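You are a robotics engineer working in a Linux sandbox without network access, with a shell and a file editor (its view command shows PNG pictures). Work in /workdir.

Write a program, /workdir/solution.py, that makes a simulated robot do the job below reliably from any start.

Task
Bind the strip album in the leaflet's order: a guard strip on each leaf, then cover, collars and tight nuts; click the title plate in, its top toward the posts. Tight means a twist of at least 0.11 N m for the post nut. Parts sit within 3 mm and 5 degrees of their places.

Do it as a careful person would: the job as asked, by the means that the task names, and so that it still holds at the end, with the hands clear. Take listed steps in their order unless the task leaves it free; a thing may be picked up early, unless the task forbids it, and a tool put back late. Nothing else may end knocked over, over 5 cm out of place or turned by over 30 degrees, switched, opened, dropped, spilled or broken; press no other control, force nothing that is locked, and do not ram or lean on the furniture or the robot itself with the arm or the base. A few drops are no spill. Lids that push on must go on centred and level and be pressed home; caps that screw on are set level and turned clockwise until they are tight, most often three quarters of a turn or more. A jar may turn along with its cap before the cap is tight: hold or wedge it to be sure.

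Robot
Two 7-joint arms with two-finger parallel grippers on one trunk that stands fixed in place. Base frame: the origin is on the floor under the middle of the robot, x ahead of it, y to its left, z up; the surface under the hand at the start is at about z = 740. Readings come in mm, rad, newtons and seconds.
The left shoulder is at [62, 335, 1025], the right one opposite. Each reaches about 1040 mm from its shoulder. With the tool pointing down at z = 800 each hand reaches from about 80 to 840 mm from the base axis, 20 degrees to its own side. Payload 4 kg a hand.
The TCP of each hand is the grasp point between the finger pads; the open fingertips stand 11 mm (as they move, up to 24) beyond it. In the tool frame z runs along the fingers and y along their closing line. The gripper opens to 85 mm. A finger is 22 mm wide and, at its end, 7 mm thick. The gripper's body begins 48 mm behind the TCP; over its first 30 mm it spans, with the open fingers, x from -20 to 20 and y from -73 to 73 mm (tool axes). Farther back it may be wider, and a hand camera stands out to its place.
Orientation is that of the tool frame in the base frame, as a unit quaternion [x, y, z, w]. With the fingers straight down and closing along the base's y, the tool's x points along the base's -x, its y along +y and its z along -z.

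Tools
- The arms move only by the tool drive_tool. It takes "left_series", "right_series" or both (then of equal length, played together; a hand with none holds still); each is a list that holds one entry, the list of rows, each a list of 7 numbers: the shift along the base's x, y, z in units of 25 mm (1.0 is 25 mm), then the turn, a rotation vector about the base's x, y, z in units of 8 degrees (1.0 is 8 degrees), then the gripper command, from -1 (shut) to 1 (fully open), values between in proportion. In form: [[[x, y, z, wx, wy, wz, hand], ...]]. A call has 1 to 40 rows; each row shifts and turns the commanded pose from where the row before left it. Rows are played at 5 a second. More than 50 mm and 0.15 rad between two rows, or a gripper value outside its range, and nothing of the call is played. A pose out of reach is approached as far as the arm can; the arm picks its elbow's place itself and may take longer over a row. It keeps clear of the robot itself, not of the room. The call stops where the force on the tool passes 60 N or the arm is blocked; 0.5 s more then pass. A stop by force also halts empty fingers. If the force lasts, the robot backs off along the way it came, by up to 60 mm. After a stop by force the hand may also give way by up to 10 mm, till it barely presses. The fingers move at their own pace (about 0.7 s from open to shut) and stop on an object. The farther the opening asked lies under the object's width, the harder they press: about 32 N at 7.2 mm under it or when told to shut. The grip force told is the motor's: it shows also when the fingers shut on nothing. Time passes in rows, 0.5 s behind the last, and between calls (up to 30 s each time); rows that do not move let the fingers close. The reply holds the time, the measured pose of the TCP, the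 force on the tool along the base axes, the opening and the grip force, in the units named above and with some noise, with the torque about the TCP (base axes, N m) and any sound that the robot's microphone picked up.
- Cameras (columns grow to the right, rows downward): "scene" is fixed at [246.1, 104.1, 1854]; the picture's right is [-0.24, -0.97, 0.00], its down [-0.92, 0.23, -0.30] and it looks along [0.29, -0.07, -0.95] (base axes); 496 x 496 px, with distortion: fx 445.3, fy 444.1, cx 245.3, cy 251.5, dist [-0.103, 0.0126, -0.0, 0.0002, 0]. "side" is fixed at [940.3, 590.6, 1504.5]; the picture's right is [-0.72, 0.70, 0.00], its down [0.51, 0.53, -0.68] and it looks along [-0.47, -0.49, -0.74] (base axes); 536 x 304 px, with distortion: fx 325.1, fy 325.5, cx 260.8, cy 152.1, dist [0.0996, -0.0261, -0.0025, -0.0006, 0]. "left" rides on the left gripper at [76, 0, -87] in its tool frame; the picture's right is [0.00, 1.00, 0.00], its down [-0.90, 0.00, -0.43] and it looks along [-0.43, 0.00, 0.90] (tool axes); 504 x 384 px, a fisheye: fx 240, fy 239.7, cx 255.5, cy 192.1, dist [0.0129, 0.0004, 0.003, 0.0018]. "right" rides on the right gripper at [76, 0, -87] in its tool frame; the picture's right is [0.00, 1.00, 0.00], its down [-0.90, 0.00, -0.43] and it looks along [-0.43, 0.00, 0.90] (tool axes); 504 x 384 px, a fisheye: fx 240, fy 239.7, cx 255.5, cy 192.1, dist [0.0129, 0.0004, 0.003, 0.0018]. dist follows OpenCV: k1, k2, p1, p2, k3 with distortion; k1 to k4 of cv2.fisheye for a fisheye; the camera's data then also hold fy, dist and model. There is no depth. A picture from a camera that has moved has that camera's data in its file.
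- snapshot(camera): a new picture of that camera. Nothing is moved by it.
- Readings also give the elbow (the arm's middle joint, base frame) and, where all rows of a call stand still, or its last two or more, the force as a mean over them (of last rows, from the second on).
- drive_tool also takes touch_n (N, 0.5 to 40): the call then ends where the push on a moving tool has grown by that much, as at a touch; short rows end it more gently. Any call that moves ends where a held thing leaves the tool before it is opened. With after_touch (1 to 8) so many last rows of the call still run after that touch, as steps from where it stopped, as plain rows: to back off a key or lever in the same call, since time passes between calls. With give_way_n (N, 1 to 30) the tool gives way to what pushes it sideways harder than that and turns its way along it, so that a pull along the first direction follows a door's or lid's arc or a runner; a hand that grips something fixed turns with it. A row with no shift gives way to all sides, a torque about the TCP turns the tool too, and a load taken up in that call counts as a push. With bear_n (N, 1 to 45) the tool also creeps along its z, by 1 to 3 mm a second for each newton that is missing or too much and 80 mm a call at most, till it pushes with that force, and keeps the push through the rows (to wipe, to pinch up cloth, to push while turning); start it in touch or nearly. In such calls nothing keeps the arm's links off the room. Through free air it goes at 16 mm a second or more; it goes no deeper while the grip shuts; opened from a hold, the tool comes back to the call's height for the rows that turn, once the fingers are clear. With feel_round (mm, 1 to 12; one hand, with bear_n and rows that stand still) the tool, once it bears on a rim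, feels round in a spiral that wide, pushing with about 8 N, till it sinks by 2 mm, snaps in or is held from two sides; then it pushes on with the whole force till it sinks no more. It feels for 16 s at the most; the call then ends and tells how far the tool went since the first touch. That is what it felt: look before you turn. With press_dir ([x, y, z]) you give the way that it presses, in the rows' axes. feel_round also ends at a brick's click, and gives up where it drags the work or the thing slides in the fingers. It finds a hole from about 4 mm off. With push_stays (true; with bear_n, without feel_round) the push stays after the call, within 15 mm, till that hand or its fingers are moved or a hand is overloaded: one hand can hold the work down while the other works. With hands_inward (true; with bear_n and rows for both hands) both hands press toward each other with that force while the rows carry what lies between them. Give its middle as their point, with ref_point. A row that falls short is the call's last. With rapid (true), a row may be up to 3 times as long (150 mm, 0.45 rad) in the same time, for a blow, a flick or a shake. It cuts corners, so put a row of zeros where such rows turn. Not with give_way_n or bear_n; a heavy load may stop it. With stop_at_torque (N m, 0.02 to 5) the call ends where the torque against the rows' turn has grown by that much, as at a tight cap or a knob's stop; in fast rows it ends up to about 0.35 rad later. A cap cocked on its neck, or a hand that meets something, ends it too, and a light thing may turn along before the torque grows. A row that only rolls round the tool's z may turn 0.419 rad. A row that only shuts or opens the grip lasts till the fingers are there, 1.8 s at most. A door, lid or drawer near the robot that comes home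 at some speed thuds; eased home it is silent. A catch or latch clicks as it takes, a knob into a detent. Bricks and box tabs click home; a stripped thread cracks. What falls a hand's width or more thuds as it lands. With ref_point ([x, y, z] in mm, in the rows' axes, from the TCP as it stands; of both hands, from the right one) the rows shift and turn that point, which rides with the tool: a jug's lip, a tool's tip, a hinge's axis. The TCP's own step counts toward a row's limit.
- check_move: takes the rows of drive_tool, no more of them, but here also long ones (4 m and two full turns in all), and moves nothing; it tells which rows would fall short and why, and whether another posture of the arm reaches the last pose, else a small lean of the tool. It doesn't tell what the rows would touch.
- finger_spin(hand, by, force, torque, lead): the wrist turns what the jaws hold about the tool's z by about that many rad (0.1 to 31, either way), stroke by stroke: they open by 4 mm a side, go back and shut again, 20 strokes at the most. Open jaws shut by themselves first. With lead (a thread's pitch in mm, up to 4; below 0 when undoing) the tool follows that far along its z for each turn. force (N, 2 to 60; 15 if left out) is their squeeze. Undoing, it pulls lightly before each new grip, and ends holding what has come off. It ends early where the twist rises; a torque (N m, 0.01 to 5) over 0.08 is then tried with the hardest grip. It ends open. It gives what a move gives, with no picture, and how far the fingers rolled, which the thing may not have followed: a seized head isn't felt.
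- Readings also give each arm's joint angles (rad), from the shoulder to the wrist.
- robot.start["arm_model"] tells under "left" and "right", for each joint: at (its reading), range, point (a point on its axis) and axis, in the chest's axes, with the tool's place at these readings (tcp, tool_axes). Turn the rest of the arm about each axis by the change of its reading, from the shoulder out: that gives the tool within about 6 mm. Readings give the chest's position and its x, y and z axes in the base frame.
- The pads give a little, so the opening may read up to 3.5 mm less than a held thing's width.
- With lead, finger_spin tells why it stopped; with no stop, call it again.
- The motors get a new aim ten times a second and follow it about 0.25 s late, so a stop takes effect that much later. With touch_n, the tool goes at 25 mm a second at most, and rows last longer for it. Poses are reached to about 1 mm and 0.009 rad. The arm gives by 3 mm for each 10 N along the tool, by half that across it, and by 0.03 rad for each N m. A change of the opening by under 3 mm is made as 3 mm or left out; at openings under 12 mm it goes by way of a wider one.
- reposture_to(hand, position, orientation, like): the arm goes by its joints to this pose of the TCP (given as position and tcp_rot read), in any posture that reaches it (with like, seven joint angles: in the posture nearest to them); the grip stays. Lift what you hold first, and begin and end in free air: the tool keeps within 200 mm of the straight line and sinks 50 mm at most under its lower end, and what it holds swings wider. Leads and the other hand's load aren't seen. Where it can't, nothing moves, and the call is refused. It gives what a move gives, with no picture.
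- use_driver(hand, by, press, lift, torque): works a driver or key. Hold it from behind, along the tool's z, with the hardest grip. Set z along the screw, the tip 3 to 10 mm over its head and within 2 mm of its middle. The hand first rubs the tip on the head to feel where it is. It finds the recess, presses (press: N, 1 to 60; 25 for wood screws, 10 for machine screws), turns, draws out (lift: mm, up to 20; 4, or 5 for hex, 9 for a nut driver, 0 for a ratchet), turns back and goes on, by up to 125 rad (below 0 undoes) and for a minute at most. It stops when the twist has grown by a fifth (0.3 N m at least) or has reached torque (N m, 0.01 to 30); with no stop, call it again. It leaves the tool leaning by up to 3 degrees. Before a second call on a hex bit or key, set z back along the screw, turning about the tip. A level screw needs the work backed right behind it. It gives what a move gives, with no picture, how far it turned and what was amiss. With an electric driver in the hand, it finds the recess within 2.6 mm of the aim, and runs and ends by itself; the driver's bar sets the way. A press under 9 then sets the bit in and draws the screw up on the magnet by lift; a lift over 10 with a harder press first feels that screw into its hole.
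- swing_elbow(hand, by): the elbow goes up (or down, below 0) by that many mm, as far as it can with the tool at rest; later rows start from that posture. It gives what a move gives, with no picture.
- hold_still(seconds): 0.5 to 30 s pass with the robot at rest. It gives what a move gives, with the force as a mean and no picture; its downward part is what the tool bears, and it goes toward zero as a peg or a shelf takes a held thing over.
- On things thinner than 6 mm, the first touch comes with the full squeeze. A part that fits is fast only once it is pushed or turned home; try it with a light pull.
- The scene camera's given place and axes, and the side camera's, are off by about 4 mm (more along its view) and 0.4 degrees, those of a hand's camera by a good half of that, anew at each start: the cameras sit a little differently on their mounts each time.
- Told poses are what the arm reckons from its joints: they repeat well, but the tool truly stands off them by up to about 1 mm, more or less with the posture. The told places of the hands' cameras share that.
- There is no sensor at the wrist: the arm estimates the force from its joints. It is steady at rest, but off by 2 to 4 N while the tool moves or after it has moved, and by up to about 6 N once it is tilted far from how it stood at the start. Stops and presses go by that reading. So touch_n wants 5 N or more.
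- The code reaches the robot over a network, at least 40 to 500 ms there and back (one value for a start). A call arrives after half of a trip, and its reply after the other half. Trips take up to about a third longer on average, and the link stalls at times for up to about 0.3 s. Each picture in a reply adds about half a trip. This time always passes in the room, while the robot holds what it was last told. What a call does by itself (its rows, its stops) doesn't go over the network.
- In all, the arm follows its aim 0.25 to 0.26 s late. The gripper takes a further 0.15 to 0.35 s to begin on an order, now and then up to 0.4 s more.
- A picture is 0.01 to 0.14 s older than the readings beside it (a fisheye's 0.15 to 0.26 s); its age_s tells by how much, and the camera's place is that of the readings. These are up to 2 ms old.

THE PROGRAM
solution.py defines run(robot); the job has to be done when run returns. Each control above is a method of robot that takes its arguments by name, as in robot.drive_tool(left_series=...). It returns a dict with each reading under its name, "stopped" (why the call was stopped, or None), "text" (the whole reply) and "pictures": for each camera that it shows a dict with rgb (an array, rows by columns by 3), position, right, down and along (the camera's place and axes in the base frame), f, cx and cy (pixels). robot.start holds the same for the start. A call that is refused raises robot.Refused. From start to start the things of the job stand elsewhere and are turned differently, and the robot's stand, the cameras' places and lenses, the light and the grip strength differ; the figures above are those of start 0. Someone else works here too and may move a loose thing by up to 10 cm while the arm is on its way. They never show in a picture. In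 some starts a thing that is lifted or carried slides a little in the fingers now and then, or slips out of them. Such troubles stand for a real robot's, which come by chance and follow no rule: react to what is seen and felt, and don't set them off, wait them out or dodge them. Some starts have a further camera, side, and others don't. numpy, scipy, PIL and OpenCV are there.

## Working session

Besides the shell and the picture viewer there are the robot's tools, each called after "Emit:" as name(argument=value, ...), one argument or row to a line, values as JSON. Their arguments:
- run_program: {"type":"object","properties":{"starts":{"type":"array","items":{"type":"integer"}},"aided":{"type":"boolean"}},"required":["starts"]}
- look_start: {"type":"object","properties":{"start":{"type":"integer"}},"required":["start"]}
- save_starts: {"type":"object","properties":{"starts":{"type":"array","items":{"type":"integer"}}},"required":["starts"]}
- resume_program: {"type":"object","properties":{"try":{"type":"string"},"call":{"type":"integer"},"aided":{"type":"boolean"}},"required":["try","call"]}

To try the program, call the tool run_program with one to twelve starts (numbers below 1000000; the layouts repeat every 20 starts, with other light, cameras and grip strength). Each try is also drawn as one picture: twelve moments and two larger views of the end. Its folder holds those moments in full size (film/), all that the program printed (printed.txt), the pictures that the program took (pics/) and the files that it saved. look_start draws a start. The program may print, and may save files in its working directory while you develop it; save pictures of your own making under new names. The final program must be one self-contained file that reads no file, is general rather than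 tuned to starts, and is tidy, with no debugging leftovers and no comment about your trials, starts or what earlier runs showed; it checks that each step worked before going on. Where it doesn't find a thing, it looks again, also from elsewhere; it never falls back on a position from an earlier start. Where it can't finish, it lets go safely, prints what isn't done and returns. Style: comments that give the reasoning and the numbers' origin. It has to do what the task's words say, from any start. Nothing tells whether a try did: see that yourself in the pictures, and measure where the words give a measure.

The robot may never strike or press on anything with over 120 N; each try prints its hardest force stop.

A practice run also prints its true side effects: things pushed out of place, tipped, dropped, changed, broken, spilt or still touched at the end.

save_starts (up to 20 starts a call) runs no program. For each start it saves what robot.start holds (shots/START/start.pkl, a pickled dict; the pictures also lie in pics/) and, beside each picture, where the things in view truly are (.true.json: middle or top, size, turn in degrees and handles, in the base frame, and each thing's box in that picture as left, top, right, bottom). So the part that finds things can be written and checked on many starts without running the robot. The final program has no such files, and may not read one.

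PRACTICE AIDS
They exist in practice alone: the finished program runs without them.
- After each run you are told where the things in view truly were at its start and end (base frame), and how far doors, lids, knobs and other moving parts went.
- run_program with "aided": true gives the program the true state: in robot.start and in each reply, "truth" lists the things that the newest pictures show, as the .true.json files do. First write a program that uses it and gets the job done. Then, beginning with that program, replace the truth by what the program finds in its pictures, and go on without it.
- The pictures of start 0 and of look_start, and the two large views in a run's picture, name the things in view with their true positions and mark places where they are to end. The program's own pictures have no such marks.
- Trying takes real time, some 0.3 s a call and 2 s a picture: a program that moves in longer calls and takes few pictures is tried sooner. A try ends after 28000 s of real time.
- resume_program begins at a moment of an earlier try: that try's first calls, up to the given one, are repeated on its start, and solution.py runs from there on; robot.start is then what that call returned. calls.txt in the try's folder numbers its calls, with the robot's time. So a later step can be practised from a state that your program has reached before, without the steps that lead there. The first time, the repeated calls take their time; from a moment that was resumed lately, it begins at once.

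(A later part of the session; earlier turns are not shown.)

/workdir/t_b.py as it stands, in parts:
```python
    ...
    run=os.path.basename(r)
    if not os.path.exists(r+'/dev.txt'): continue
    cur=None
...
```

```bash
cd /workdir && for b in 026 027 028 029 030 031 032 033 034 036; do ls -d runs/${b}_* 2>/dev/null | wc -l | tr '\n' ' '; echo -n "$b: "; cat runs/${b}_*/dev.txt | awk '$3=="DROP"{k=($5=="leaf")?"leaf":$4; d[k]++} END{for(k in d) printf "%s=%d ",k,d[k]}'; grep -H FAILED runs/${b}_*/dev.txt | awk '{printf "| %s %s %s ",substr($1,15),$4,$5}' | sed 's|/dev.txt||g'; echo; done; grep -H "not in the fingers\|left the tool" runs/0{17,18,19,20,21,22,23,24,25,31}_*/dev.txt | cut -c6-90
```

```text
1 026: 
1 027: 
1 028: 
1 029: 
1 030: 
12 031: guard=22 nut=14 leaf=32 title=9 cover=10 collar=18 | 40:529 cover  | 42:685 nut  | 43:417 guard strip | 43:695 nut  | 45:203 guard strip | 51:338 purple leaf | 51:648 nut  | 53:826 nut  | 59:175 blue leaf | 59:218 red leaf 
4 032: 
4 033: 
1 034: 
12 036: guard=6 nut=33 leaf=18 title=8 cover=5 collar=8 | 61:368 cover  | 64:98 yellow leaf | 64:143 blue leaf | 72:629 nut  | 73:696 nut  | 75:432 cover  | 76:634 nut  | 77:675 nut  
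021_start10/dev.txt:312 588s TROUBLE the cover is not in the fingers
021_start10/dev.txt:480 887s TROUBLE the nut is not in the fingers
021_start14/dev.txt:127 282s TROUBLE the red leaf is not in the fingers
021_start17/dev.txt:257 526s TROUBLE the purple leaf is not in the fingers
021_start172/dev.txt:56 172s TROUBLE the yellow leaf is not in the fingers
021_start172/dev.txt:65 192s TROUBLE the yellow leaf is not in the fingers
021_start172/dev.txt:73 205s TROUBLE the yellow leaf is not in the fingers
021_start172/dev.txt:81 218s TROUBLE the yellow leaf is not in the fingers
021_start172/dev.txt:89 230s TROUBLE the yellow leaf is not in the fingers
021_start172/dev.txt:97 243s TROUBLE the yellow leaf is not in the fingers
021_start172/dev.txt:105 255s TROUBLE the yellow leaf is not in the fingers
021_start172/dev.txt:113 268s TROUBLE the yellow leaf is not in the fingers
021_start172/dev.txt:121 280s TROUBLE the yellow leaf is not in the fingers
021_start172/dev.txt:129 293s TROUBLE the yellow leaf is not in the fingers
021_start172/dev.txt:137 306s TROUBLE the yellow leaf is not in the fingers
021_start172/dev.txt:145 318s STOPPED the yellow leaf is not in the fingers
021_start18/dev.txt:91 228s TROUBLE the blue leaf is not in the fingers
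021_start18/dev.txt:99 240s TROUBLE the blue leaf is not in the fingers
021_start18/dev.txt:107 251s TROUBLE the blue leaf is not in the fingers
021_start18/dev.txt:115 263s TROUBLE the blue leaf is not in the fingers
021_start18/dev.txt:141 299s TROUBLE the blue leaf is not in the fingers
021_start4/dev.txt:300 614s TROUBLE the cover is not in the fingers
021_start7/dev.txt:371 660s TROUBLE the collar is not in the fingers
023_start116/dev.txt:408 764s TROUBLE the nut is not in the fingers
023_start116/dev.txt:490 971s TROUBLE the nut is not in the fingers
023_start14/dev.txt:40 120s TROUBLE the yellow leaf is not in the fingers
023_start17/dev.txt:477 968s TROUBLE the nut is not in the fingers
023_start172/dev.txt:430 876s TROUBLE the nut is not in the fingers
023_start18/dev.txt:136 315s TROUBLE the red leaf is not in the fingers
023_start6/dev.txt:43 127s TROUBLE the yellow leaf is not in the fingers
023_start6/dev.txt:113 239s STOPPED the yellow leaf is not in the fingers
024_start6/dev.txt:43 127s TROUBLE the yellow leaf is not in the fingers
024_start6/dev.txt:95 236s TROUBLE the yellow leaf is not in the fingers
024_start6/dev.txt:103 247s TROUBLE the yellow leaf is not in the fingers
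031_start40/dev.txt:66 180s TROUBLE the guard strip is not in the fingers
031_start40/dev.txt:74 190s TROUBLE the guard strip is not in the fingers
031_start40/dev.txt:171 358s TROUBLE the red leaf is not in the fingers
031_start40/dev.txt:180 370s TROUBLE the red leaf is not in the fingers
031_start40/dev.txt:212 429s TROUBLE the guard strip is not in the fingers
031_start40/dev.txt:220 439s TROUBLE the guard strip is not in the fingers
031_start40/dev.txt:229 454s TROUBLE the guard strip is not in the fingers
031_start40/dev.txt:361 703s TROUBLE the purple leaf is not in the fingers
031_start40/dev.txt:426 819s TROUBLE the cover is not in the fingers
031_start40/dev.txt:480 934s TROUBLE the cover is not in the fingers
031_start42/dev.txt:91 217s TROUBLE the blue leaf is not in the fingers
031_start42/dev.txt:186 381s TROUBLE the green leaf is not in the fingers
031_start42/dev.txt:216 428s TROUBLE the guard strip is not in the fingers
031_start42/dev.txt:347 652s TROUBLE the cover is not in the fingers
031_start42/dev.txt:388 723s TROUBLE the title plate is not in the fingers
031_start42/dev.txt:446 817s TROUBLE the collar is not in the fingers
031_start42/dev.txt:476 864s TROUBLE the collar is not in the fingers
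031_start42/dev.txt:513 924s TROUBLE the nut is not in the fingers
031_start42/dev.txt:522 939s TROUBLE the nut is not in the fingers
031_start43/dev.txt:172 364s TROUBLE the green leaf is not in the fingers
031_start43/dev.txt:220 462s TROUBLE the guard strip is not in the fingers
031_start43/dev.txt:228 472s TROUBLE the guard strip is not in the fingers
031_start43/dev.txt:291 612s TROUBLE the orange leaf is not in the fingers
031_start43/dev.txt:427 890s TROUBLE the cover is not in the fingers
031_start43/dev.txt:441 912s TROUBLE the title plate is not in the fingers
031_start43/dev.txt:494 994s TROUBLE the collar is not in the fingers
031_start43/dev.txt:531 1049s TROUBLE the collar is not in the fingers
031_start43/dev.txt:581 1132s TROUBLE the nut is not in the fingers
031_start45/dev.txt:67 182s TROUBLE the guard strip is not in the fingers
031_start45/dev.txt:107 267s TROUBLE the blue leaf is not in the fingers
031_start45/dev.txt:173 397s TROUBLE the red leaf is not in the fingers
031_start48/dev.txt:44 149s TROUBLE the yellow leaf is not in the fingers
031_start48/dev.txt:86 248s TROUBLE the guard strip is not in the fingers
031_start48/dev.txt:155 392s TROUBLE the guard strip is not in the fingers
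031_start48/dev.txt:196 478s TROUBLE the red leaf is not in the fingers
031_start48/dev.txt:239 580s TROUBLE the guard strip is not in the fingers
031_start48/dev.txt:288 686s TROUBLE the green leaf is not in the fingers
031_start48/dev.txt:321 752s TROUBLE the orange leaf is not in the fingers
031_start48/dev.txt:365 854s TROUBLE the guard strip is not in the fingers
031_start48/dev.txt:445 1020s TROUBLE the cover is not in the fingers
031_start48/dev.txt:487 1105s TROUBLE the title plate is not in the fingers
031_start48/dev.txt:569 1273s TROUBLE the collar is not in the fingers
031_start48/dev.txt:626 1388s TROUBLE the collar is not in the fingers
031_start48/dev.txt:658 1457s TROUBLE the nut is not in the fingers
031_start49/dev.txt:67 180s TROUBLE the guard strip is not in the fingers
031_start49/dev.txt:97 231s TROUBLE the blue leaf is not in the fingers
031_start49/dev.txt:183 398s TROUBLE the guard strip is not in the fingers
031_start49/dev.txt:212 455s TROUBLE the green leaf is not in the fingers
031_start49/dev.txt:319 656s TROUBLE the purple leaf is not in the fingers
031_start49/dev.txt:378 778s TROUBLE the cover is not in the fingers
031_start49/dev.txt:387 796s TROUBLE the cover is not in the fingers
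031_start49/dev.txt:395 810s TROUBLE the cover is not in the fingers
031_start49/dev.txt:454 929s TROUBLE the title plate is not in the fingers
031_start49/dev.txt:503 1019s TROUBLE the collar is not in the fingers
031_start49/dev.txt:534 1075s TROUBLE the collar is not in the fingers
031_start49/dev.txt:551 1102s TROUBLE the collar is not in the fingers
031_start49/dev.txt:590 1171s TROUBLE the nut is not in the fingers
031_start49/dev.txt:621 1239s TROUBLE the nut is not in the fingers
031_start51/dev.txt:129 337s TROUBLE the red leaf is not in the fingers
031_start51/dev.txt:239 576s TROUBLE the orange leaf is not in the fingers
031_start51/dev.txt:283 674s TROUBLE the guard strip is not in the fingers
031_start51/dev.txt:297 707s TROUBLE the purple leaf is not in the fingers
031_start51/dev.txt:346 858s TROUBLE the cover is not in the fingers
031_start51/dev.txt:379 934s TROUBLE the title plate is not in the fingers
031_start51/dev.txt:462 1101s TROUBLE the collar is not in the fingers
031_start51/dev.txt:474 1125s TROUBLE the collar is not in the fingers
031_start51/dev.txt:505 1183s TROUBLE the nut is not in the fingers
031_start52/dev.txt:77 204s TROUBLE the guard strip is not in the fingers
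031_start52/dev.txt:133 300s TROUBLE the blue leaf is not in the fingers
031_start52/dev.txt:181 388s TROUBLE the guard strip is not in the fingers
031_start52/dev.txt:219 452s TROUBLE the red leaf is not in the fingers
031_start52/dev.txt:294 575s TROUBLE the red leaf is not in the fingers
031_start52/dev.txt:420 804s TROUBLE the guard strip is not in the fingers
031_start52/dev.txt:531 1004s TROUBLE the cover is not in the fingers
031_start52/dev.txt:565 1062s TROUBLE the title plate is not in the fingers
031_start52/dev.txt:580 1086s TROUBLE the title plate is not in the fingers
031_start52/dev.txt:594 1101s TROUBLE the title plate is not in the fingers
031_start52/dev.txt:626 1144s TROUBLE the title plate is not in the fingers
031_start52/dev.txt:638 1157s TROUBLE the title plate is not in the fingers
031_start52/dev.txt:721 1300s TROUBLE the collar is not in the fingers
031_start52/dev.txt:798 1439s TROUBLE the nut is not in the fingers
031_start52/dev.txt:837 1525s TROUBLE the nut is not in the fingers
031_start53/dev.txt:43 133s TROUBLE the yellow leaf is not in the fingers
031_start53/dev.txt:94 232s TROUBLE the guard strip is not in the fingers
031_start53/dev.txt:139 298s TROUBLE the blue leaf is not in the fingers
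031_start53/dev.txt:156 328s TROUBLE the blue leaf is not in the fingers
031_start53/dev.txt:267 527s TROUBLE the green leaf is not in the fingers
031_start53/dev.txt:464 877s TROUBLE the cover is not in the fingers
031_start53/dev.txt:503 938s TROUBLE the title plate is not in the fingers
031_start53/dev.txt:552 1019s TROUBLE the collar is not in the fingers
031_start53/dev.txt:595 1098s TROUBLE the collar is not in the fingers
031_start53/dev.txt:638 1168s TROUBLE the nut is not in the fingers
031_start53/dev.txt:732 1336s TROUBLE the nut is not in the fingers
031_start53/dev.txt:852 1583s TROUBLE the nut is not in the fingers
031_start55/dev.txt:65 168s TROUBLE the guard strip is not in the fingers
031_start55/dev.txt:142 306s TROUBLE the guard strip is not in the fingers
031_start55/dev.txt:156 328s TROUBLE the green leaf is not in the fingers
031_start55/dev.txt:211 434s TROUBLE the guard strip is not in the fingers
031_start55/dev.txt:243 485s TROUBLE the orange leaf is not in the fingers
031_start55/dev.txt:275 540s TROUBLE the guard strip is not in the fingers
031_start55/dev.txt:314 609s TROUBLE the purple leaf is not in the fingers
031_start55/dev.txt:362 697s TROUBLE the guard strip is not in the fingers
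031_start55/dev.txt:410 788s TROUBLE the cover is not in the fingers
031_start55/dev.txt:466 888s TROUBLE the title plate is not in the fingers
031_start55/dev.txt:526 997s TROUBLE the collar is not in the fingers
031_start55/dev.txt:539 1024s TROUBLE the collar is not in the fingers
031_start55/dev.txt:571 1074s TROUBLE the nut is not in the fingers
031_start55/dev.txt:619 1169s TROUBLE the nut is not in the fingers
031_start56/dev.txt:132 313s TROUBLE the red leaf is not in the fingers
031_start56/dev.txt:150 360s TROUBLE the red leaf is not in the fingers
031_start56/dev.txt:202 453s TROUBLE the green leaf is not in the fingers
031_start56/dev.txt:303 640s TROUBLE the purple leaf is not in the fingers
031_start56/dev.txt:320 676s TROUBLE the purple leaf is not in the fingers
031_start56/dev.txt:372 776s TROUBLE the cover is not in the fingers
031_start56/dev.txt:441 934s TROUBLE the title plate is not in the fingers
031_start56/dev.txt:499 1046s TROUBLE the collar is not in the fingers
031_start56/dev.txt:536 1110s TROUBLE the collar is not in the fingers
031_start56/dev.txt:571 1170s TROUBLE the nut is not in the fingers
031_start56/dev.txt:616 1263s TROUBLE the nut is not in the fingers
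031_start56/dev.txt:636 1308s TROUBLE the nut is not in the fingers
031_start59/dev.txt:40 139s TROUBLE the yellow leaf is not in the fingers
031_start59/dev.txt:71 207s TROUBLE the guard strip is not in the fingers
031_start59/dev.txt:118 310s TROUBLE the blue leaf is not in the fingers
031_start59/dev.txt:183 494s TROUBLE the red leaf is not in the fingerscat: 'runs/026_*/dev.txt': No such file or directory
grep: runs/026_*/dev.txt: No such file or directory
cat: 'runs/027_*/dev.txt': No such file or directory
grep: runs/027_*/dev.txt: No such file or directory
grep: runs/017_*/dev.txt: No such file or directory
grep: runs/018_*/dev.txt: No such file or directory
grep: runs/019_*/dev.txt: No such file or directory
grep: runs/025_*/dev.txt: No such file or directory
```

```bash
cd /workdir && ls && ls runs | tail -15 && wc -l src/* && cat build.sh && diff -r src src_039
```

```text
COL.pkl
FAR.pkl
LOAD.pkl
M.npy
MT.pkl
NUT.pkl
PL.pkl
SURV.pkl
TAKEN.pkl
TR.pkl
all.txt
base0.py
build.sh
cr.py
dev.py
e1.py
e2.py
e3.py
e4.py
ed.py
ends.py
found.pkl
last.sh
leafres.pkl
leafsets.pkl
lg.py
lib0.py
log.pkl
meas.py
mksurv.py
nutviews.pkl
nutviews2.pkl
par.pkl
pics
plates.pkl
plates2.pkl
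probe.py
q.py
q2.py
rp.py
runs
sh.py
shots
solution.py
src
src_014
src_021
src_023
src_031
src_035
src_036
src_039
src_old
st.py
st_021_start14_127.pkl
st_021_start172_56.pkl
st_021_start17_257.pkl
st_021_start18_91.pkl
st_023_start6_43.pkl
st_036_start61_312.pkl
st_036_start64_47.pkl
start0
t1.py
t10.py
t11.py
t12.py
t13.py
t14.py
t15.py
t16.py
t17.py
t18.py
t19.py
t2.py
t20.py
t21.py
t22.py
t23.py
t24.py
t25.py
t26.py
t27.py
t28.py
t29.py
t3.py
t30.py
t31.py
t32.py
t33.py
t34.py
t35.py
t36.py
t4.py
t40.py
t41.py
t42.py
t43.py
t44.py
t45.py
t46.py
t5.py
t50.py
t51.py
t52.py
t53.py
t54.py
t55.py
t6.py
t7.py
t8.py
t9.py
t_a.py
t_b.py
t_c.py
t_d.py
t_leaf.py
t_leaf2.py
t_leaf3.py
t_leaf4.py
t_leaf5.py
t_leaf6.py
t_leaf7.py
t_leaf8.py
t_lean.py
v
w.sh
x.sh
x1.py
x2.py
x3.py
x4.py
x5.py
x6.py
x7.py
xd.py
xn.py
xr.py
036_start78
037_start64
038_start61
039_start212
039_start213
039_start214
039_start215
039_start216
039_start217
039_start218
039_start219
039_start220
039_start221
039_start222
039_start231
   91 src/a_geo.py
  133 src/b_view.py
  168 src/c_edges.py
   93 src/d_parts.py
  213 src/d_sight.py
  222 src/e_arm.py
   48 src/f_album.py
  479 src/g_bench.py
  383 src/h_job.py
   49 src/z_dev.py
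 1879 total
#!/bin/bash
cd /workdir
if [ "$1" = final ]; then cat src/[a-y]_*.py | grep -v '# DEV$' > solution.py; else cat src/[a-y]_*.py src/z_dev.py > solution.py; fi
python -c "import ast;ast.parse(open('solution.py').read())" && wc -l solution.py
diff -r src/b_view.py src_039/b_view.py
120,124d119
< def dark(red, green, blue):
<     """By the logarithm, print stands out from its paper as much in shade as in the sun."""
<     return 330 - 60 * np.log(green + 8)
< 
< 
diff -r src/d_sight.py src_039/d_sight.py
102,106c102,109
<     """Of all long edges on the table, the one with a slope above it that shows the leaflet's last drawing:
<     the album from above, at full size, 118 mm right of the sheet's middle and 46 up."""
<     def by_drawing(foot):
<         score, drawing, _ = sight(views, rectangle(75, -30, 30, 5), [0], dark, foot @ SHEET @ pose(118, 46), (400, 8), 1, step=4)[0]
<         return score, foot @ pose(0, (inv(foot) @ drawing)[1, 3] + 118)
---
>     """Of all long edges on the table, the one that has a slope above it whose print shows alike in
>     the hands' views. Where along the edge they agree also tells where the sheet's middle is."""
>     def agreement(foot):
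>         plans = (grey.plan(foot @ SHEET @ pose(0, 130, 5), (480, 96), 6) for grey in greys)
>         marks = [(np.tanh((image - cv2.blur(image, (9, 1)))[..., 0] / 15), valid) for image, valid in plans]
>         alike = sum((a * b - 0.2 * (a * a + b * b)) * (u & v) for (a, u), (b, v) in itertools.combinations(marks, 2))
>         along = np.convolve(alike.sum(0), np.ones(69), "same")
>         return along.max(), foot @ pose(0, 480 - 6 * along.argmax())
107a111,112
>     greys = [view.toned(lambda red, green, blue: cv2.GaussianBlur(green, (0, 0), 1.5))
>              for view in views if view.hand is not None]
111,112c116,117
<     _, rough = max(map(by_drawing, feet), key=lambda found: found[0])
<     return sight(views, edge, np.arange(-6, 7, 1.5), paper, rough, (32, 4), 1, step=4)[0][1]
---
>     _, rough = max(map(agreement, feet), key=lambda found: found[0])
>     return sight(views, edge, np.arange(-6, 7, 1.5), paper, rough, (32, 12), 1, step=4)[0][1]
diff -r src/e_arm.py src_039/e_arm.py
211c211
<             sure = found.support > (0.6 if kind is PLATE else 0.45) and abs(shift) < 4.5
---
>             sure = found.support > (0.6 if kind is PLATE else 0.45) and -4.5 < shift < 2.2
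215,217d214
<             elif shift > 0 and kind.tone is brass:
<                 # Glare blooms over the far edge by up to 3 mm, so here the grip tells the place better.
<                 found.pose = expected
```

```bash
cd /workdir && ./build.sh && cat src/a_geo.py src/b_view.py src/c_edges.py src/d_parts.py
```

```text
1879 solution.py
"""Binds the strip album: leaves and guard strips, cover, title plate, collars and nuts."""
import copy
import itertools
from collections import Counter, namedtuple
from contextlib import suppress
from functools import partial

import cv2
import numpy as np
from scipy.optimize import linear_sum_assignment
from scipy.spatial.transform import Rotation

# Lengths are in mm and angles in degrees. A pose is a 4 x 4 matrix in the base frame.
TABLE = 740.0
RAIL = 10.0
POSTS = ((-50.0, 20.0), (50.0, 20.0))
POST_R, SHOULDER, POST_TOP = 2.5, 57.5, 65.5
HOLE_R = 3.2
UP = np.array([0.0, 0.0, 1.0])


# ---------------------------------------------------------------- poses

def pose(x=0.0, y=0.0, z=0.0, yaw=0.0):
    return twist([x, y, z, 0, 0, yaw])


def twist(six):
    """The pose given by a shift and a rotation vector."""
    out = np.eye(4)
    out[:3, :3] = cv2.Rodrigues(np.radians(np.array(six[3:], float)))[0]
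    out[:3, 3] = six[:3]
    return out


def untwist(t):
    return np.r_[t[:3, 3], Rotation.from_matrix(t[:3, :3]).as_rotvec(degrees=True)]


def inv(t):
    return np.linalg.inv(t)


def apply(t, points):
    return np.asarray(points, float) @ t[:3, :3].T + t[:3, 3]


def wrap(angle):
    return (angle + 180.0) % 360.0 - 180.0


def yaw_of(t):
    """Taken from the y axis, which stays level when a part or the tool pitches."""
    return np.degrees(np.arctan2(-t[0, 1], t[1, 1]))


def tilt_of(t):
    return np.degrees(np.arccos(min(1.0, abs(t[2, 2]))))


def at_height(t, z):
    out = t.copy()
    out[2, 3] = z
    return out


def levelled(t, z=None):
    return pose(*t[:2, 3], t[2, 3] if z is None else z, yaw_of(t))


def apart(a, b):
    return np.hypot(*(a[:2, 3] - b[:2, 3]))


def plane(where, half, step):
    """A grid of points on the x-y plane of a pose, with its rows along y."""
    nx, ny = (int(round(h / step)) for h in half)
    y, x = np.mgrid[-ny:ny + 1, -nx:nx + 1] * float(step)
    return apply(where, np.dstack([x, y, 0 * x]))


def outside(points, where, size):
    """How far points are from a box that stands centred on a pose; negative inside it.
    A size without a height gives the distance from the footprint."""
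    local = apply(inv(where), points) - (0, 0, size[-1] / 2)
    over = np.abs(local[..., :len(size)]) - np.array(size) / 2
    return np.linalg.norm(np.maximum(over, 0), axis=-1) + np.minimum(over.max(-1), 0)


DOWN = twist([0, 0, 0, 0, 180, 0])
FLIP = pose(yaw=180)


# ---------------------------------------------------------------- pictures

def reach(gap):
    """How far the fingertips stand beyond the TCP. They swing on 57.5 mm links:
    11 mm when open, 20 at a gap of 56 and 24.5 when nearly shut."""
    return np.sqrt(57.5 ** 2 - (gap / 2 - 5.6) ** 2) - 33.0


class View:
    """A picture with its camera's geometry."""

    def __init__(self, picture):
        self.rgb = np.asarray(picture["rgb"], np.float32)
        self.focal = np.array([picture["f"], picture.get("fy", picture["f"])])
        self.centre = np.array([picture["cx"], picture["cy"]])
        self.dist = np.r_[np.asarray(picture.get("dist", []), float), np.zeros(5)]
        self.fisheye = picture.get("model") == "fisheye"
        axes = np.array([picture["right"], picture["down"], picture["along"]], float).T
        self.pose = twist([*picture["position"], *Rotation.from_matrix(axes).as_rotvec(degrees=True)])
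        self.hand, self.blockers = None, []
        self.clear = np.zeros(self.rgb.shape[:2], np.uint8)
        self.clear[3:-3, 3:-3] = 1

    def project(self, points, camera=None):
        c = apply(inv(self.pose if camera is None else camera), points)
        k = self.dist
        if self.fisheye:
            r = np.hypot(c[..., 0], c[..., 1]) + 1e-9
            t = np.arctan2(r, c[..., 2])
            q = t * t
            xy = c[..., :2] * (t * (1 + q * (k[0] + q * (k[1] + q * (k[2] + q * k[3])))) / r)[..., None]
        else:
            a, b = np.moveaxis(np.clip(c[..., :2] / np.maximum(c[..., 2:], 1.0), -1.3, 1.3), -1, 0)
            q = a * a + b * b
            s = 1 + q * (k[0] + q * (k[1] + q * k[4]))
            xy = np.stack([a * s + 2 * k[2] * a * b + k[3] * (q + 2 * a * a),
                           b * s + 2 * k[3] * a * b + k[2] * (q + 2 * b * b)], -1)
        return xy * self.focal + self.centre

    def ride(self, hand, mount, gap):
        """Puts the camera on a hand and masks the gripper and the fisheye's dark corners."""
        self.hand, self.pose = hand, hand @ mount
        rows, cols = self.clear.shape
        v, u = np.mgrid[:rows, :cols]
        self.clear[np.hypot(u - self.centre[0], v - self.centre[1]) > 1.08 * self.focal[0]] = 0
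        tip, y = reach(gap), gap / 2
        solids = [[(12, y - .7, tip + 1), (12, y + 8.5, tip + 1), (12, y - .7, tip - 39), (12, y + 20, tip - 39)],
                  [(15, y + 3, tip - 36), (15, y + 39, tip - 41), (15, 76, -56), (15, 60, -80), (15, 12, -80)],
                  [(20, y + 1, tip - 42), (20, y + 16, tip - 42), (20, 6, -80), (20, 22, -80)],
                  [(22, 0, -53), (22, 40, -53), (38, 0, -84), (38, 40, -84)]]
        for solid, side in itertools.product(solids, (1, -1)):
            corners = [(s * a, side * b, c) for a, b, c in solid for s in (1, -1)]
            hull = cv2.convexHull(self.project(apply(hand @ DOWN, corners)).round().astype(np.int32))
            cv2.fillConvexPoly(self.clear, hull, 0)
        return self

    def toned(self, tone):
        """The view in shades of grey, as given by one of the tone functions."""
        out = copy.copy(self)
        out.rgb = np.dstack([np.clip(tone(*np.moveaxis(self.rgb, 2, 0)), 0, 255)] * 3)
        return out

    def sample(self, uv):
        flat = uv.reshape(len(uv), -1, 2).astype(np.float32)
        colour = cv2.remap(self.rgb, flat[..., 0], flat[..., 1], cv2.INTER_CUBIC)
        return np.clip(colour, 0, 255).reshape(*uv.shape[:-1], 3)

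    def sees(self, points, uv=None):
        """Which points are in the picture and not behind the gripper or a known box."""
        uv = self.project(points) if uv is None else uv
        pixel = np.clip(uv.round().astype(int), 0, np.array(self.clear.shape[::-1]) - 1)
        ok = self.clear[pixel[..., 1], pixel[..., 0]] > 0
        for where, size in self.blockers:
            ok &= ~behind_box(apply(inv(where), points), apply(inv(where), self.pose[:3, 3]), size, 1.2)
        return ok

    def plan(self, where, half, step):
        """The picture redrawn on the x-y plane of a pose (rows along its y), and where that is valid."""
        points = plane(where, half, step)
        uv = self.project(points)
        return self.sample(uv), self.sees(points, uv)


def behind_box(points, eye, size, margin):
    """Whether a box that stands centred on z = 0 lies between the points and the eye."""
    high = np.array([size[0] / 2 + margin, size[1] / 2 + margin, size[2]])
    ray = eye - points + 1e-9
    a, b = (high * (-1, -1, 0) - points) / ray, (high - points) / ray
    leaves = np.maximum(a, b).min(-1)
    return (np.minimum(a, b).max(-1) < leaves) & (leaves > 0)


def brass(red, green, blue):
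    """Brass mirrors the room, so its brightness is patchy, but its lack of blue is even."""
    return 300 * (1.3 * green - 0.3 * red - blue) / (green + 20)


def gleam(red, green, blue):
    """Brass together with the white glare on it, which has more blue than the surroundings."""
    return np.minimum(160, brass(red, green, blue) + 2 * np.maximum(0, blue - cv2.medianBlur(np.uint8(blue), 75)))


def white(red, green, blue):
    """White differs most from wood in blue, which is also the last colour to wash out."""
    return blue


def black(red, green, blue):
    """Black plastic shines grey at some angles, so it is told by being neither bright nor warm."""
    return 200 - 0.4 * red - 0.8 * (red - blue)


def paper(red, green, blue):
    """Paper in shade is no brighter than the wood, but it is less warm."""
    return 400 * blue / (red + 20) - 150


def dark(red, green, blue):
    """By the logarithm, print stands out from its paper as much in shade as in the sun."""
    return 330 - 60 * np.log(green + 8)


def chroma(red, green, blue):
    """Colour without brightness: the logarithms of red and of blue over green."""
    return np.stack([np.log((red + 8) / (green + 8)), np.log((blue + 8) / (green + 8))], -1)


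def toward(colour):
    """The tone that rises from the table's wood toward a colour."""
    a, b = map(float, np.array(colour) / np.hypot(*colour))
    return lambda red, green, blue: 80 + a * (red - green) + b * (blue - green)


# ---------------------------------------------------------------- edge models
# A model maps the camera's place in a part's frame to rows of edge samples. Shade is +1
# where the outside must be the brighter side, -1 for the darker and 0 for either.
POINT, OUT, ALONG, SHADE = slice(0, 3), slice(3, 6), slice(6, 9), 9


def segment(a, b, outward, shade=0, pitch=3.0):
    a, b = np.array(a, float), np.array(b, float)
    length = np.linalg.norm(b - a)
    s = np.linspace(1.2, length - 1.2, max(2, int(length / pitch)))[:, None] / length
    return np.hstack([a + s * (b - a), np.tile([*outward, *(b - a) / length, shade], (len(s), 1))])


def rectangle(half_x, y0, y1, z, shade=0):
    """Ends are sampled more densely than sides: they alone fix the lengthwise place."""
    return np.vstack([segment((-half_x, y0, z), (half_x, y0, z), (0, -1, 0), shade),
                      segment((-half_x, y1, z), (half_x, y1, z), (0, 1, 0), shade),
                      segment((-half_x, y0, z), (-half_x, y1, z), (-1, 0, 0), shade, 1.8),
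                      segment((half_x, y0, z), (half_x, y1, z), (1, 0, 0), shade, 1.8)])


def ring(x, y, z, radius, shade=0, count=16):
    a = (np.arange(count) + 0.5) * 2 * np.pi / count
    out = np.c_[np.cos(a), np.sin(a), 0 * a]
    return np.c_[(x, y, z) + radius * out, out, np.cross(UP, out), 0 * a + shade]


def facing(edges, eye):
    """How wide a wall 1 mm high below each edge looks from the eye; negative if it faces away."""
    to_eye = eye - edges[:, POINT]
    return (to_eye * edges[:, OUT]).sum(1) / np.abs(to_eye[:, 2])


def outline(edges, height, eye):
    """A prism's silhouette: the lower edge where the wall faces the eye, else the upper one."""
    out = edges.copy()
    out[facing(edges, eye) > 0, 2] -= height
    return out


def bore(x, y, z, depth, eye, shade=0):
    """A hole's rim, without the side where its wall shows and blurs into the top face."""
    rim = ring(x, y, z, HOLE_R, shade, 20)
    return rim[-facing(rim, eye) * depth < 0.9]


def flanks(x, y, z0, z1, radius, eye):
    """The two silhouette lines of an upright cylinder."""
    to_eye = np.array([eye[0] - x, eye[1] - y, 0.0])
    far = np.linalg.norm(to_eye)
    if far < 4 * radius:
        return np.zeros((0, 10))
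    lean, lines = radius / far, []
    for side in (1, -1):
        out = (lean * to_eye + side * np.sqrt(1 - lean ** 2) * np.cross(UP, to_eye)) / far
        lines.append(segment((x, y, z0) + radius * out, (x, y, z1) + radius * out, out, 0, 1.8))
    return np.vstack(lines)


# ---------------------------------------------------------------- fitting edge models

class Fit:
    """A fitted pose; support is the share of the visible edge samples that the picture bears out."""

    def __init__(self, where, support, count, fix=None):
        self.pose, self.support, self.count, self.fix = where, support, count, fix


def find_edges(view, camera, where, model, span):
    """Searches span pixels across each visible edge sample. Gives the samples, the pixels
    found, the normals, each edge's polarity, and which searches found anything."""
    edges = model(apply(inv(where), camera[:3, 3]))
    edges = edges[view.sees(apply(where, edges[:, POINT]))]
    if not len(edges):
        return np.zeros((0, 3)), np.zeros((0, 2)), np.zeros((0, 2)), np.zeros(0), np.zeros(0, bool)
    uv, out, along = (view.project(apply(where, edges[:, POINT] + 0.05 * step), camera)
                      for step in (0, edges[:, OUT], edges[:, ALONG]))
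    along = (along - uv) / (np.linalg.norm(along - uv, axis=1)[:, None] + 1e-12)
    normal = along[:, ::-1] * (1, -1)
    normal *= np.sign((normal * (out - uv)).sum(1))[:, None]
    s = np.arange(-span - 1.0, span + 1.01, 0.25)
    line = uv[:, None] + s[:, None] * normal[:, None]
    colour = sum(view.sample(line + k * along[:, None]) for k in (-1.2, 0, 1.2)) / 3
    rise, s = colour[:, 6:] - colour[:, :-6], s[3:-3]
    polarity = np.sign(rise @ (0.2, 0.7, 0.1))
    # Contrast counts relative to the brightness at that place, so shade does not hide an edge.
    strength = np.linalg.norm(rise, axis=2) / np.sqrt(colour.mean((1, 2)) + 20)[:, None]
    a, b, c = strength[:, :-2], strength[:, 1:-1], strength[:, 2:]
    peak = (b >= a) & (b > c) & (b > 0.9) & (polarity[:, 1:-1] * edges[:, SHADE, None] >= 0)
    best = (peak * b / (1 + (s[1:-1] / span) ** 2)).argmax(1)
    row = np.arange(len(uv))
    a, b, c = a[row, best], b[row, best], c[row, best]
    offset = s[best + 1] + 0.125 * np.clip((a - c) / (a - 2 * b + c - 1e-9), -1, 1)
    return edges[:, POINT], uv + offset[:, None] * normal, normal, polarity[row, best + 1], peak.any(1)


def fit(views, model, guess, sigma, spans=(4, 3, 2, 1.5), mount_sigma=(0,) * 6):
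    """Robust least squares of a model's edges on pictures. sigma tells how far the part may be
    from the guess, along and about its own axes; mount_sigma does so for the camera's mount.
    One more unknown takes up bloom: blur shifts every edge toward its dark side."""
    sigma = np.r_[sigma, mount_sigma, 0.4]
    free, x = np.flatnonzero(sigma), np.zeros(13)

    def residuals(x):
        where, fix = guess @ twist(x[:6]), twist(x[6:12])
        return np.concatenate([((view.project(apply(where, p), view.pose @ fix) - uv) * n).sum(1) - x[12] * sign
                               for view, (p, uv, n, sign, _) in zip(views, found)])

    for span in spans:
        found = [find_edges(v, v.pose @ twist(x[6:12]), guess @ twist(x[:6]), model, span) for v in views]
        ok = np.concatenate([f[4] for f in found])
        if ok.sum() < 6:
            return Fit(guess, 0.0, len(ok))
        r = residuals(x)
        slope = np.array([(residuals(x + 1e-3 * np.eye(13)[i]) - r) * 1e3 for i in free]).T
        for scale in span * np.array([0.7, 0.5, 0.35, 0.3, 0.3]):
            w = 2.0 * ok / (1 + (r / scale) ** 2) ** 2
            step = np.linalg.solve(slope.T @ (slope * w[:, None]) + np.diag(sigma[free] ** -2.0),
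                                   -slope.T @ (w * r) - x[free] / sigma[free] ** 2)
            x[free] += step
            r = r + slope @ step
    good = np.split(ok & (np.abs(r) < 0.7), np.cumsum([len(f[4]) for f in found])[:-1])
    support = min(g.sum() / max(len(g), 8) for g in good)
    return Fit(guess @ twist(x[:6]), support, len(ok), twist(x[6:12]))


def edge_field(view, where, half, step, tone):
    """Edges on a plane as vectors whose length levels off at 1, so that an outline counts by how
    complete it is, not by its contrast. Without a tone, the angles are doubled to drop the polarity."""
    image, valid = (view.toned(tone) if tone else view).plan(where, half, step)
    image = cv2.GaussianBlur(image, (0, 0), 0.7)
    gx, gy = (cv2.Sobel(image, cv2.CV_32F, i, 1 - i) / 8 for i in (1, 0))
    power = (gx * gx + gy * gy).sum(2)
    if tone:
        field = -np.dstack([gx[..., 0], gy[..., 0]]) * np.sqrt(3 * power)[..., None]
        faint = 60.0
    else:
        field = np.dstack([(gx * gx - gy * gy).sum(2), 2 * (gx * gy).sum(2)])
        faint = 0.3 * (cv2.blur(image.mean(2), (7, 7)) + 20)
    field *= (cv2.erode(np.uint8(valid), np.ones((3, 3))) / (power + faint))[..., None]
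    return cv2.GaussianBlur(field, (0, 0), 0.6)


def score_map(view, edges, where, half, turns, step, tone=None):
    """For each place within half of a pose: how well level edges match there, and at which turn."""
    radius = int(np.hypot(edges[:, 0], edges[:, 1]).max() / step) + 2
    field = edge_field(view, where @ pose(z=edges[:, 2].max()), np.add(half, radius * step), step, tone)
    best = turn = None
    for angle in turns:
        cell = (apply(pose(yaw=angle), edges[:, POINT])[:, :2] / step).round().astype(int) + radius
        phase = (1 if tone else 2) * (np.arctan2(edges[:, 4], edges[:, 3]) + np.radians(angle))
        template = np.zeros((2 * radius + 1, 2 * radius + 1, 2), np.float32)
        np.add.at(template, (cell[:, 1], cell[:, 0]), np.c_[np.cos(phase), np.sin(phase)] / len(edges))
        score = cv2.matchTemplate(field, template, cv2.TM_CCORR)
        if best is None:
            best, turn = score, np.full(score.shape, float(angle))
        turn[score > best] = angle
        best = np.maximum(best, score)
    return best, turn


def peak(score, turn, where, step):
    """The highest score of a map and its pose."""
    row, col = np.unravel_index(score.argmax(), score.shape)
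    return score[row, col], where @ pose((col - score.shape[1] // 2) * step, (row - score.shape[0] // 2) * step,
                                         0, turn[row, col])


# ---------------------------------------------------------------- the parts
# A part's frame has its origin under its middle, x along it and y toward the posts' side.
# Outlines are drawn 0.2 mm inside the nominal size because the edges are eased.

def leaf_edges(eye):
    body = outline(rectangle(71.8, -27.8, 10.3, 6), 6, eye)
    hinge = outline(rectangle(71.8, 12.5, 27.8, 2), 2, eye)
    return np.vstack([body[body[:, 4] < 0.5], hinge[hinge[:, 4] > -0.5], rectangle(55.3, -22.0, 3.4, 6, -1)]
                     + [bore(x, y, 2, 2, eye) for x, y in POSTS])


def strip_edges(eye):
    return np.vstack([outline(rectangle(71.9, -7.4, 7.4, 4, -1), 0, eye)]
                     + [bore(x, 0, 4, 0, eye, 1) for x, _ in POSTS])


def cover_edges(eye):
    return np.vstack([outline(rectangle(74.8, -28.8, 28.8, 7), 7, eye), rectangle(29.6, -19.5, 1.6, 7)]
                     + [bore(x, y, 7, 7, eye) for x, y in POSTS])


def board_outline(eye):
    return outline(rectangle(74.8, -29.8, 29.8, 7.7, 1), 7.4, eye)


def post_edges(eye, foot):
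    """Both posts above a height. The tip is chamfered over its last 1.2 mm."""
    edges = []
    for x, y in POSTS:
        tip = ring(x, y, POST_TOP - 1.2, POST_R, 0, 12)
        slant = facing(tip, eye)
        edges += [flanks(x, y, foot, POST_TOP - 1, POST_R, eye), tip[(slant < 0.02) & (slant > -1)]]
    return np.vstack(edges)


def board_edges(eye):
    return np.vstack([board_outline(eye), post_edges(eye, 20)])


def plate_edges(eye):
    return outline(rectangle(28.8, -9.7, 9.7, 9), 8.7, eye)


def collar_edges(eye):
    return np.vstack([outline(ring(0, 0, 6, 8.9, 0, 36), 6, eye), ring(0, 0, 6, HOLE_R, 0, 12)])


def nut_edges(eye):
    return outline(ring(0, 0, 8, 10.5, -1, 40), 7.8, eye)


class Kind:
    """A kind of part: its size, its edge model, its chroma less that of the wood, the tone in
    which it stands out, the height of what it is laid out on, and its bite: how far above its
    underside the fingertips end in a grip. Grips are as deep as rack and seat allow, up to
    10.5 mm, so that a part which slides in the fingers is still held."""

    def __init__(self, name, size, edges, colour, tone=None, base=RAIL, bite=-8.5):
        self.name, self.size, self.edges, self.base, self.bite = name, size, edges, base, bite
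        self.colour, self.tone = np.array(colour), tone or toward(colour)
        self.length, self.width, self.height = size
        self.round, self.long = self.length == self.width, self.length > 100
        # Glare turns a flat face of brass or of a warm colour white.
        self.tones = [self.tone, white] if colour[1] < -0.2 and not self.round else [self.tone]
        if self.round:
            self.contour = ring(0, 0, 0.6 * self.height, self.width / 2 + 0.4, 0, 32)
        else:
            self.contour = rectangle(self.length / 2, -self.width / 2, self.width / 2, self.height - 1)

    def dip(self, where):
        """How far a tilted part's lowest corner is below its middle."""
        return np.abs(where[2, :2]) @ self.size[:2] / 2

    def turns(self, span, step):
        """Turns up to span either way, so close that the part's ends move by 1.5 steps between them."""
        return [0] if self.round else np.linspace(-span, span, 2 * int(span * self.length / (170 * step) + 1) + 1)


MAROON = (0.4, 0.33)
BOARD = Kind("back board", (150, 60, 8), board_edges, MAROON, base=0, bite=0.3)
# In the leaflet's order, from the bottom up. BODY is the width of a leaf without its hinge.
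LEAVES = [Kind(name + " leaf", (144, 56, 6), leaf_edges, colour) for name, colour in (
    ("yellow", (0.01, -0.57)), ("blue", (-0.51, 0.64)), ("red", (0.62, 0.2)),
    ("green", (-0.6, -0.11)), ("orange", (0.29, -0.31)), ("purple", (0.1, 0.75)))]
BODY = 38.5
HUES = dict(zip(LEAVES, (45, 216, 3, 130, 25, 268)))
STRIP = Kind("guard strip", (144, 15, 4), strip_edges, (-0.15, 0.2), white, bite=-6.5)
COVER = Kind("cover", (150, 58, 7), cover_edges, MAROON, bite=-3.5)
PLATE = Kind("title plate", (58, 20, 9), plate_edges, (0.08, -0.69), brass, bite=2.8)
COLLAR = Kind("collar", (18, 18, 6), collar_edges, (-0.12, 0.22), black, base=0, bite=0.0)
NUT = Kind("nut", (21, 21, 11), nut_edges, (0.1, -0.8), brass, base=0, bite=0.3)
```

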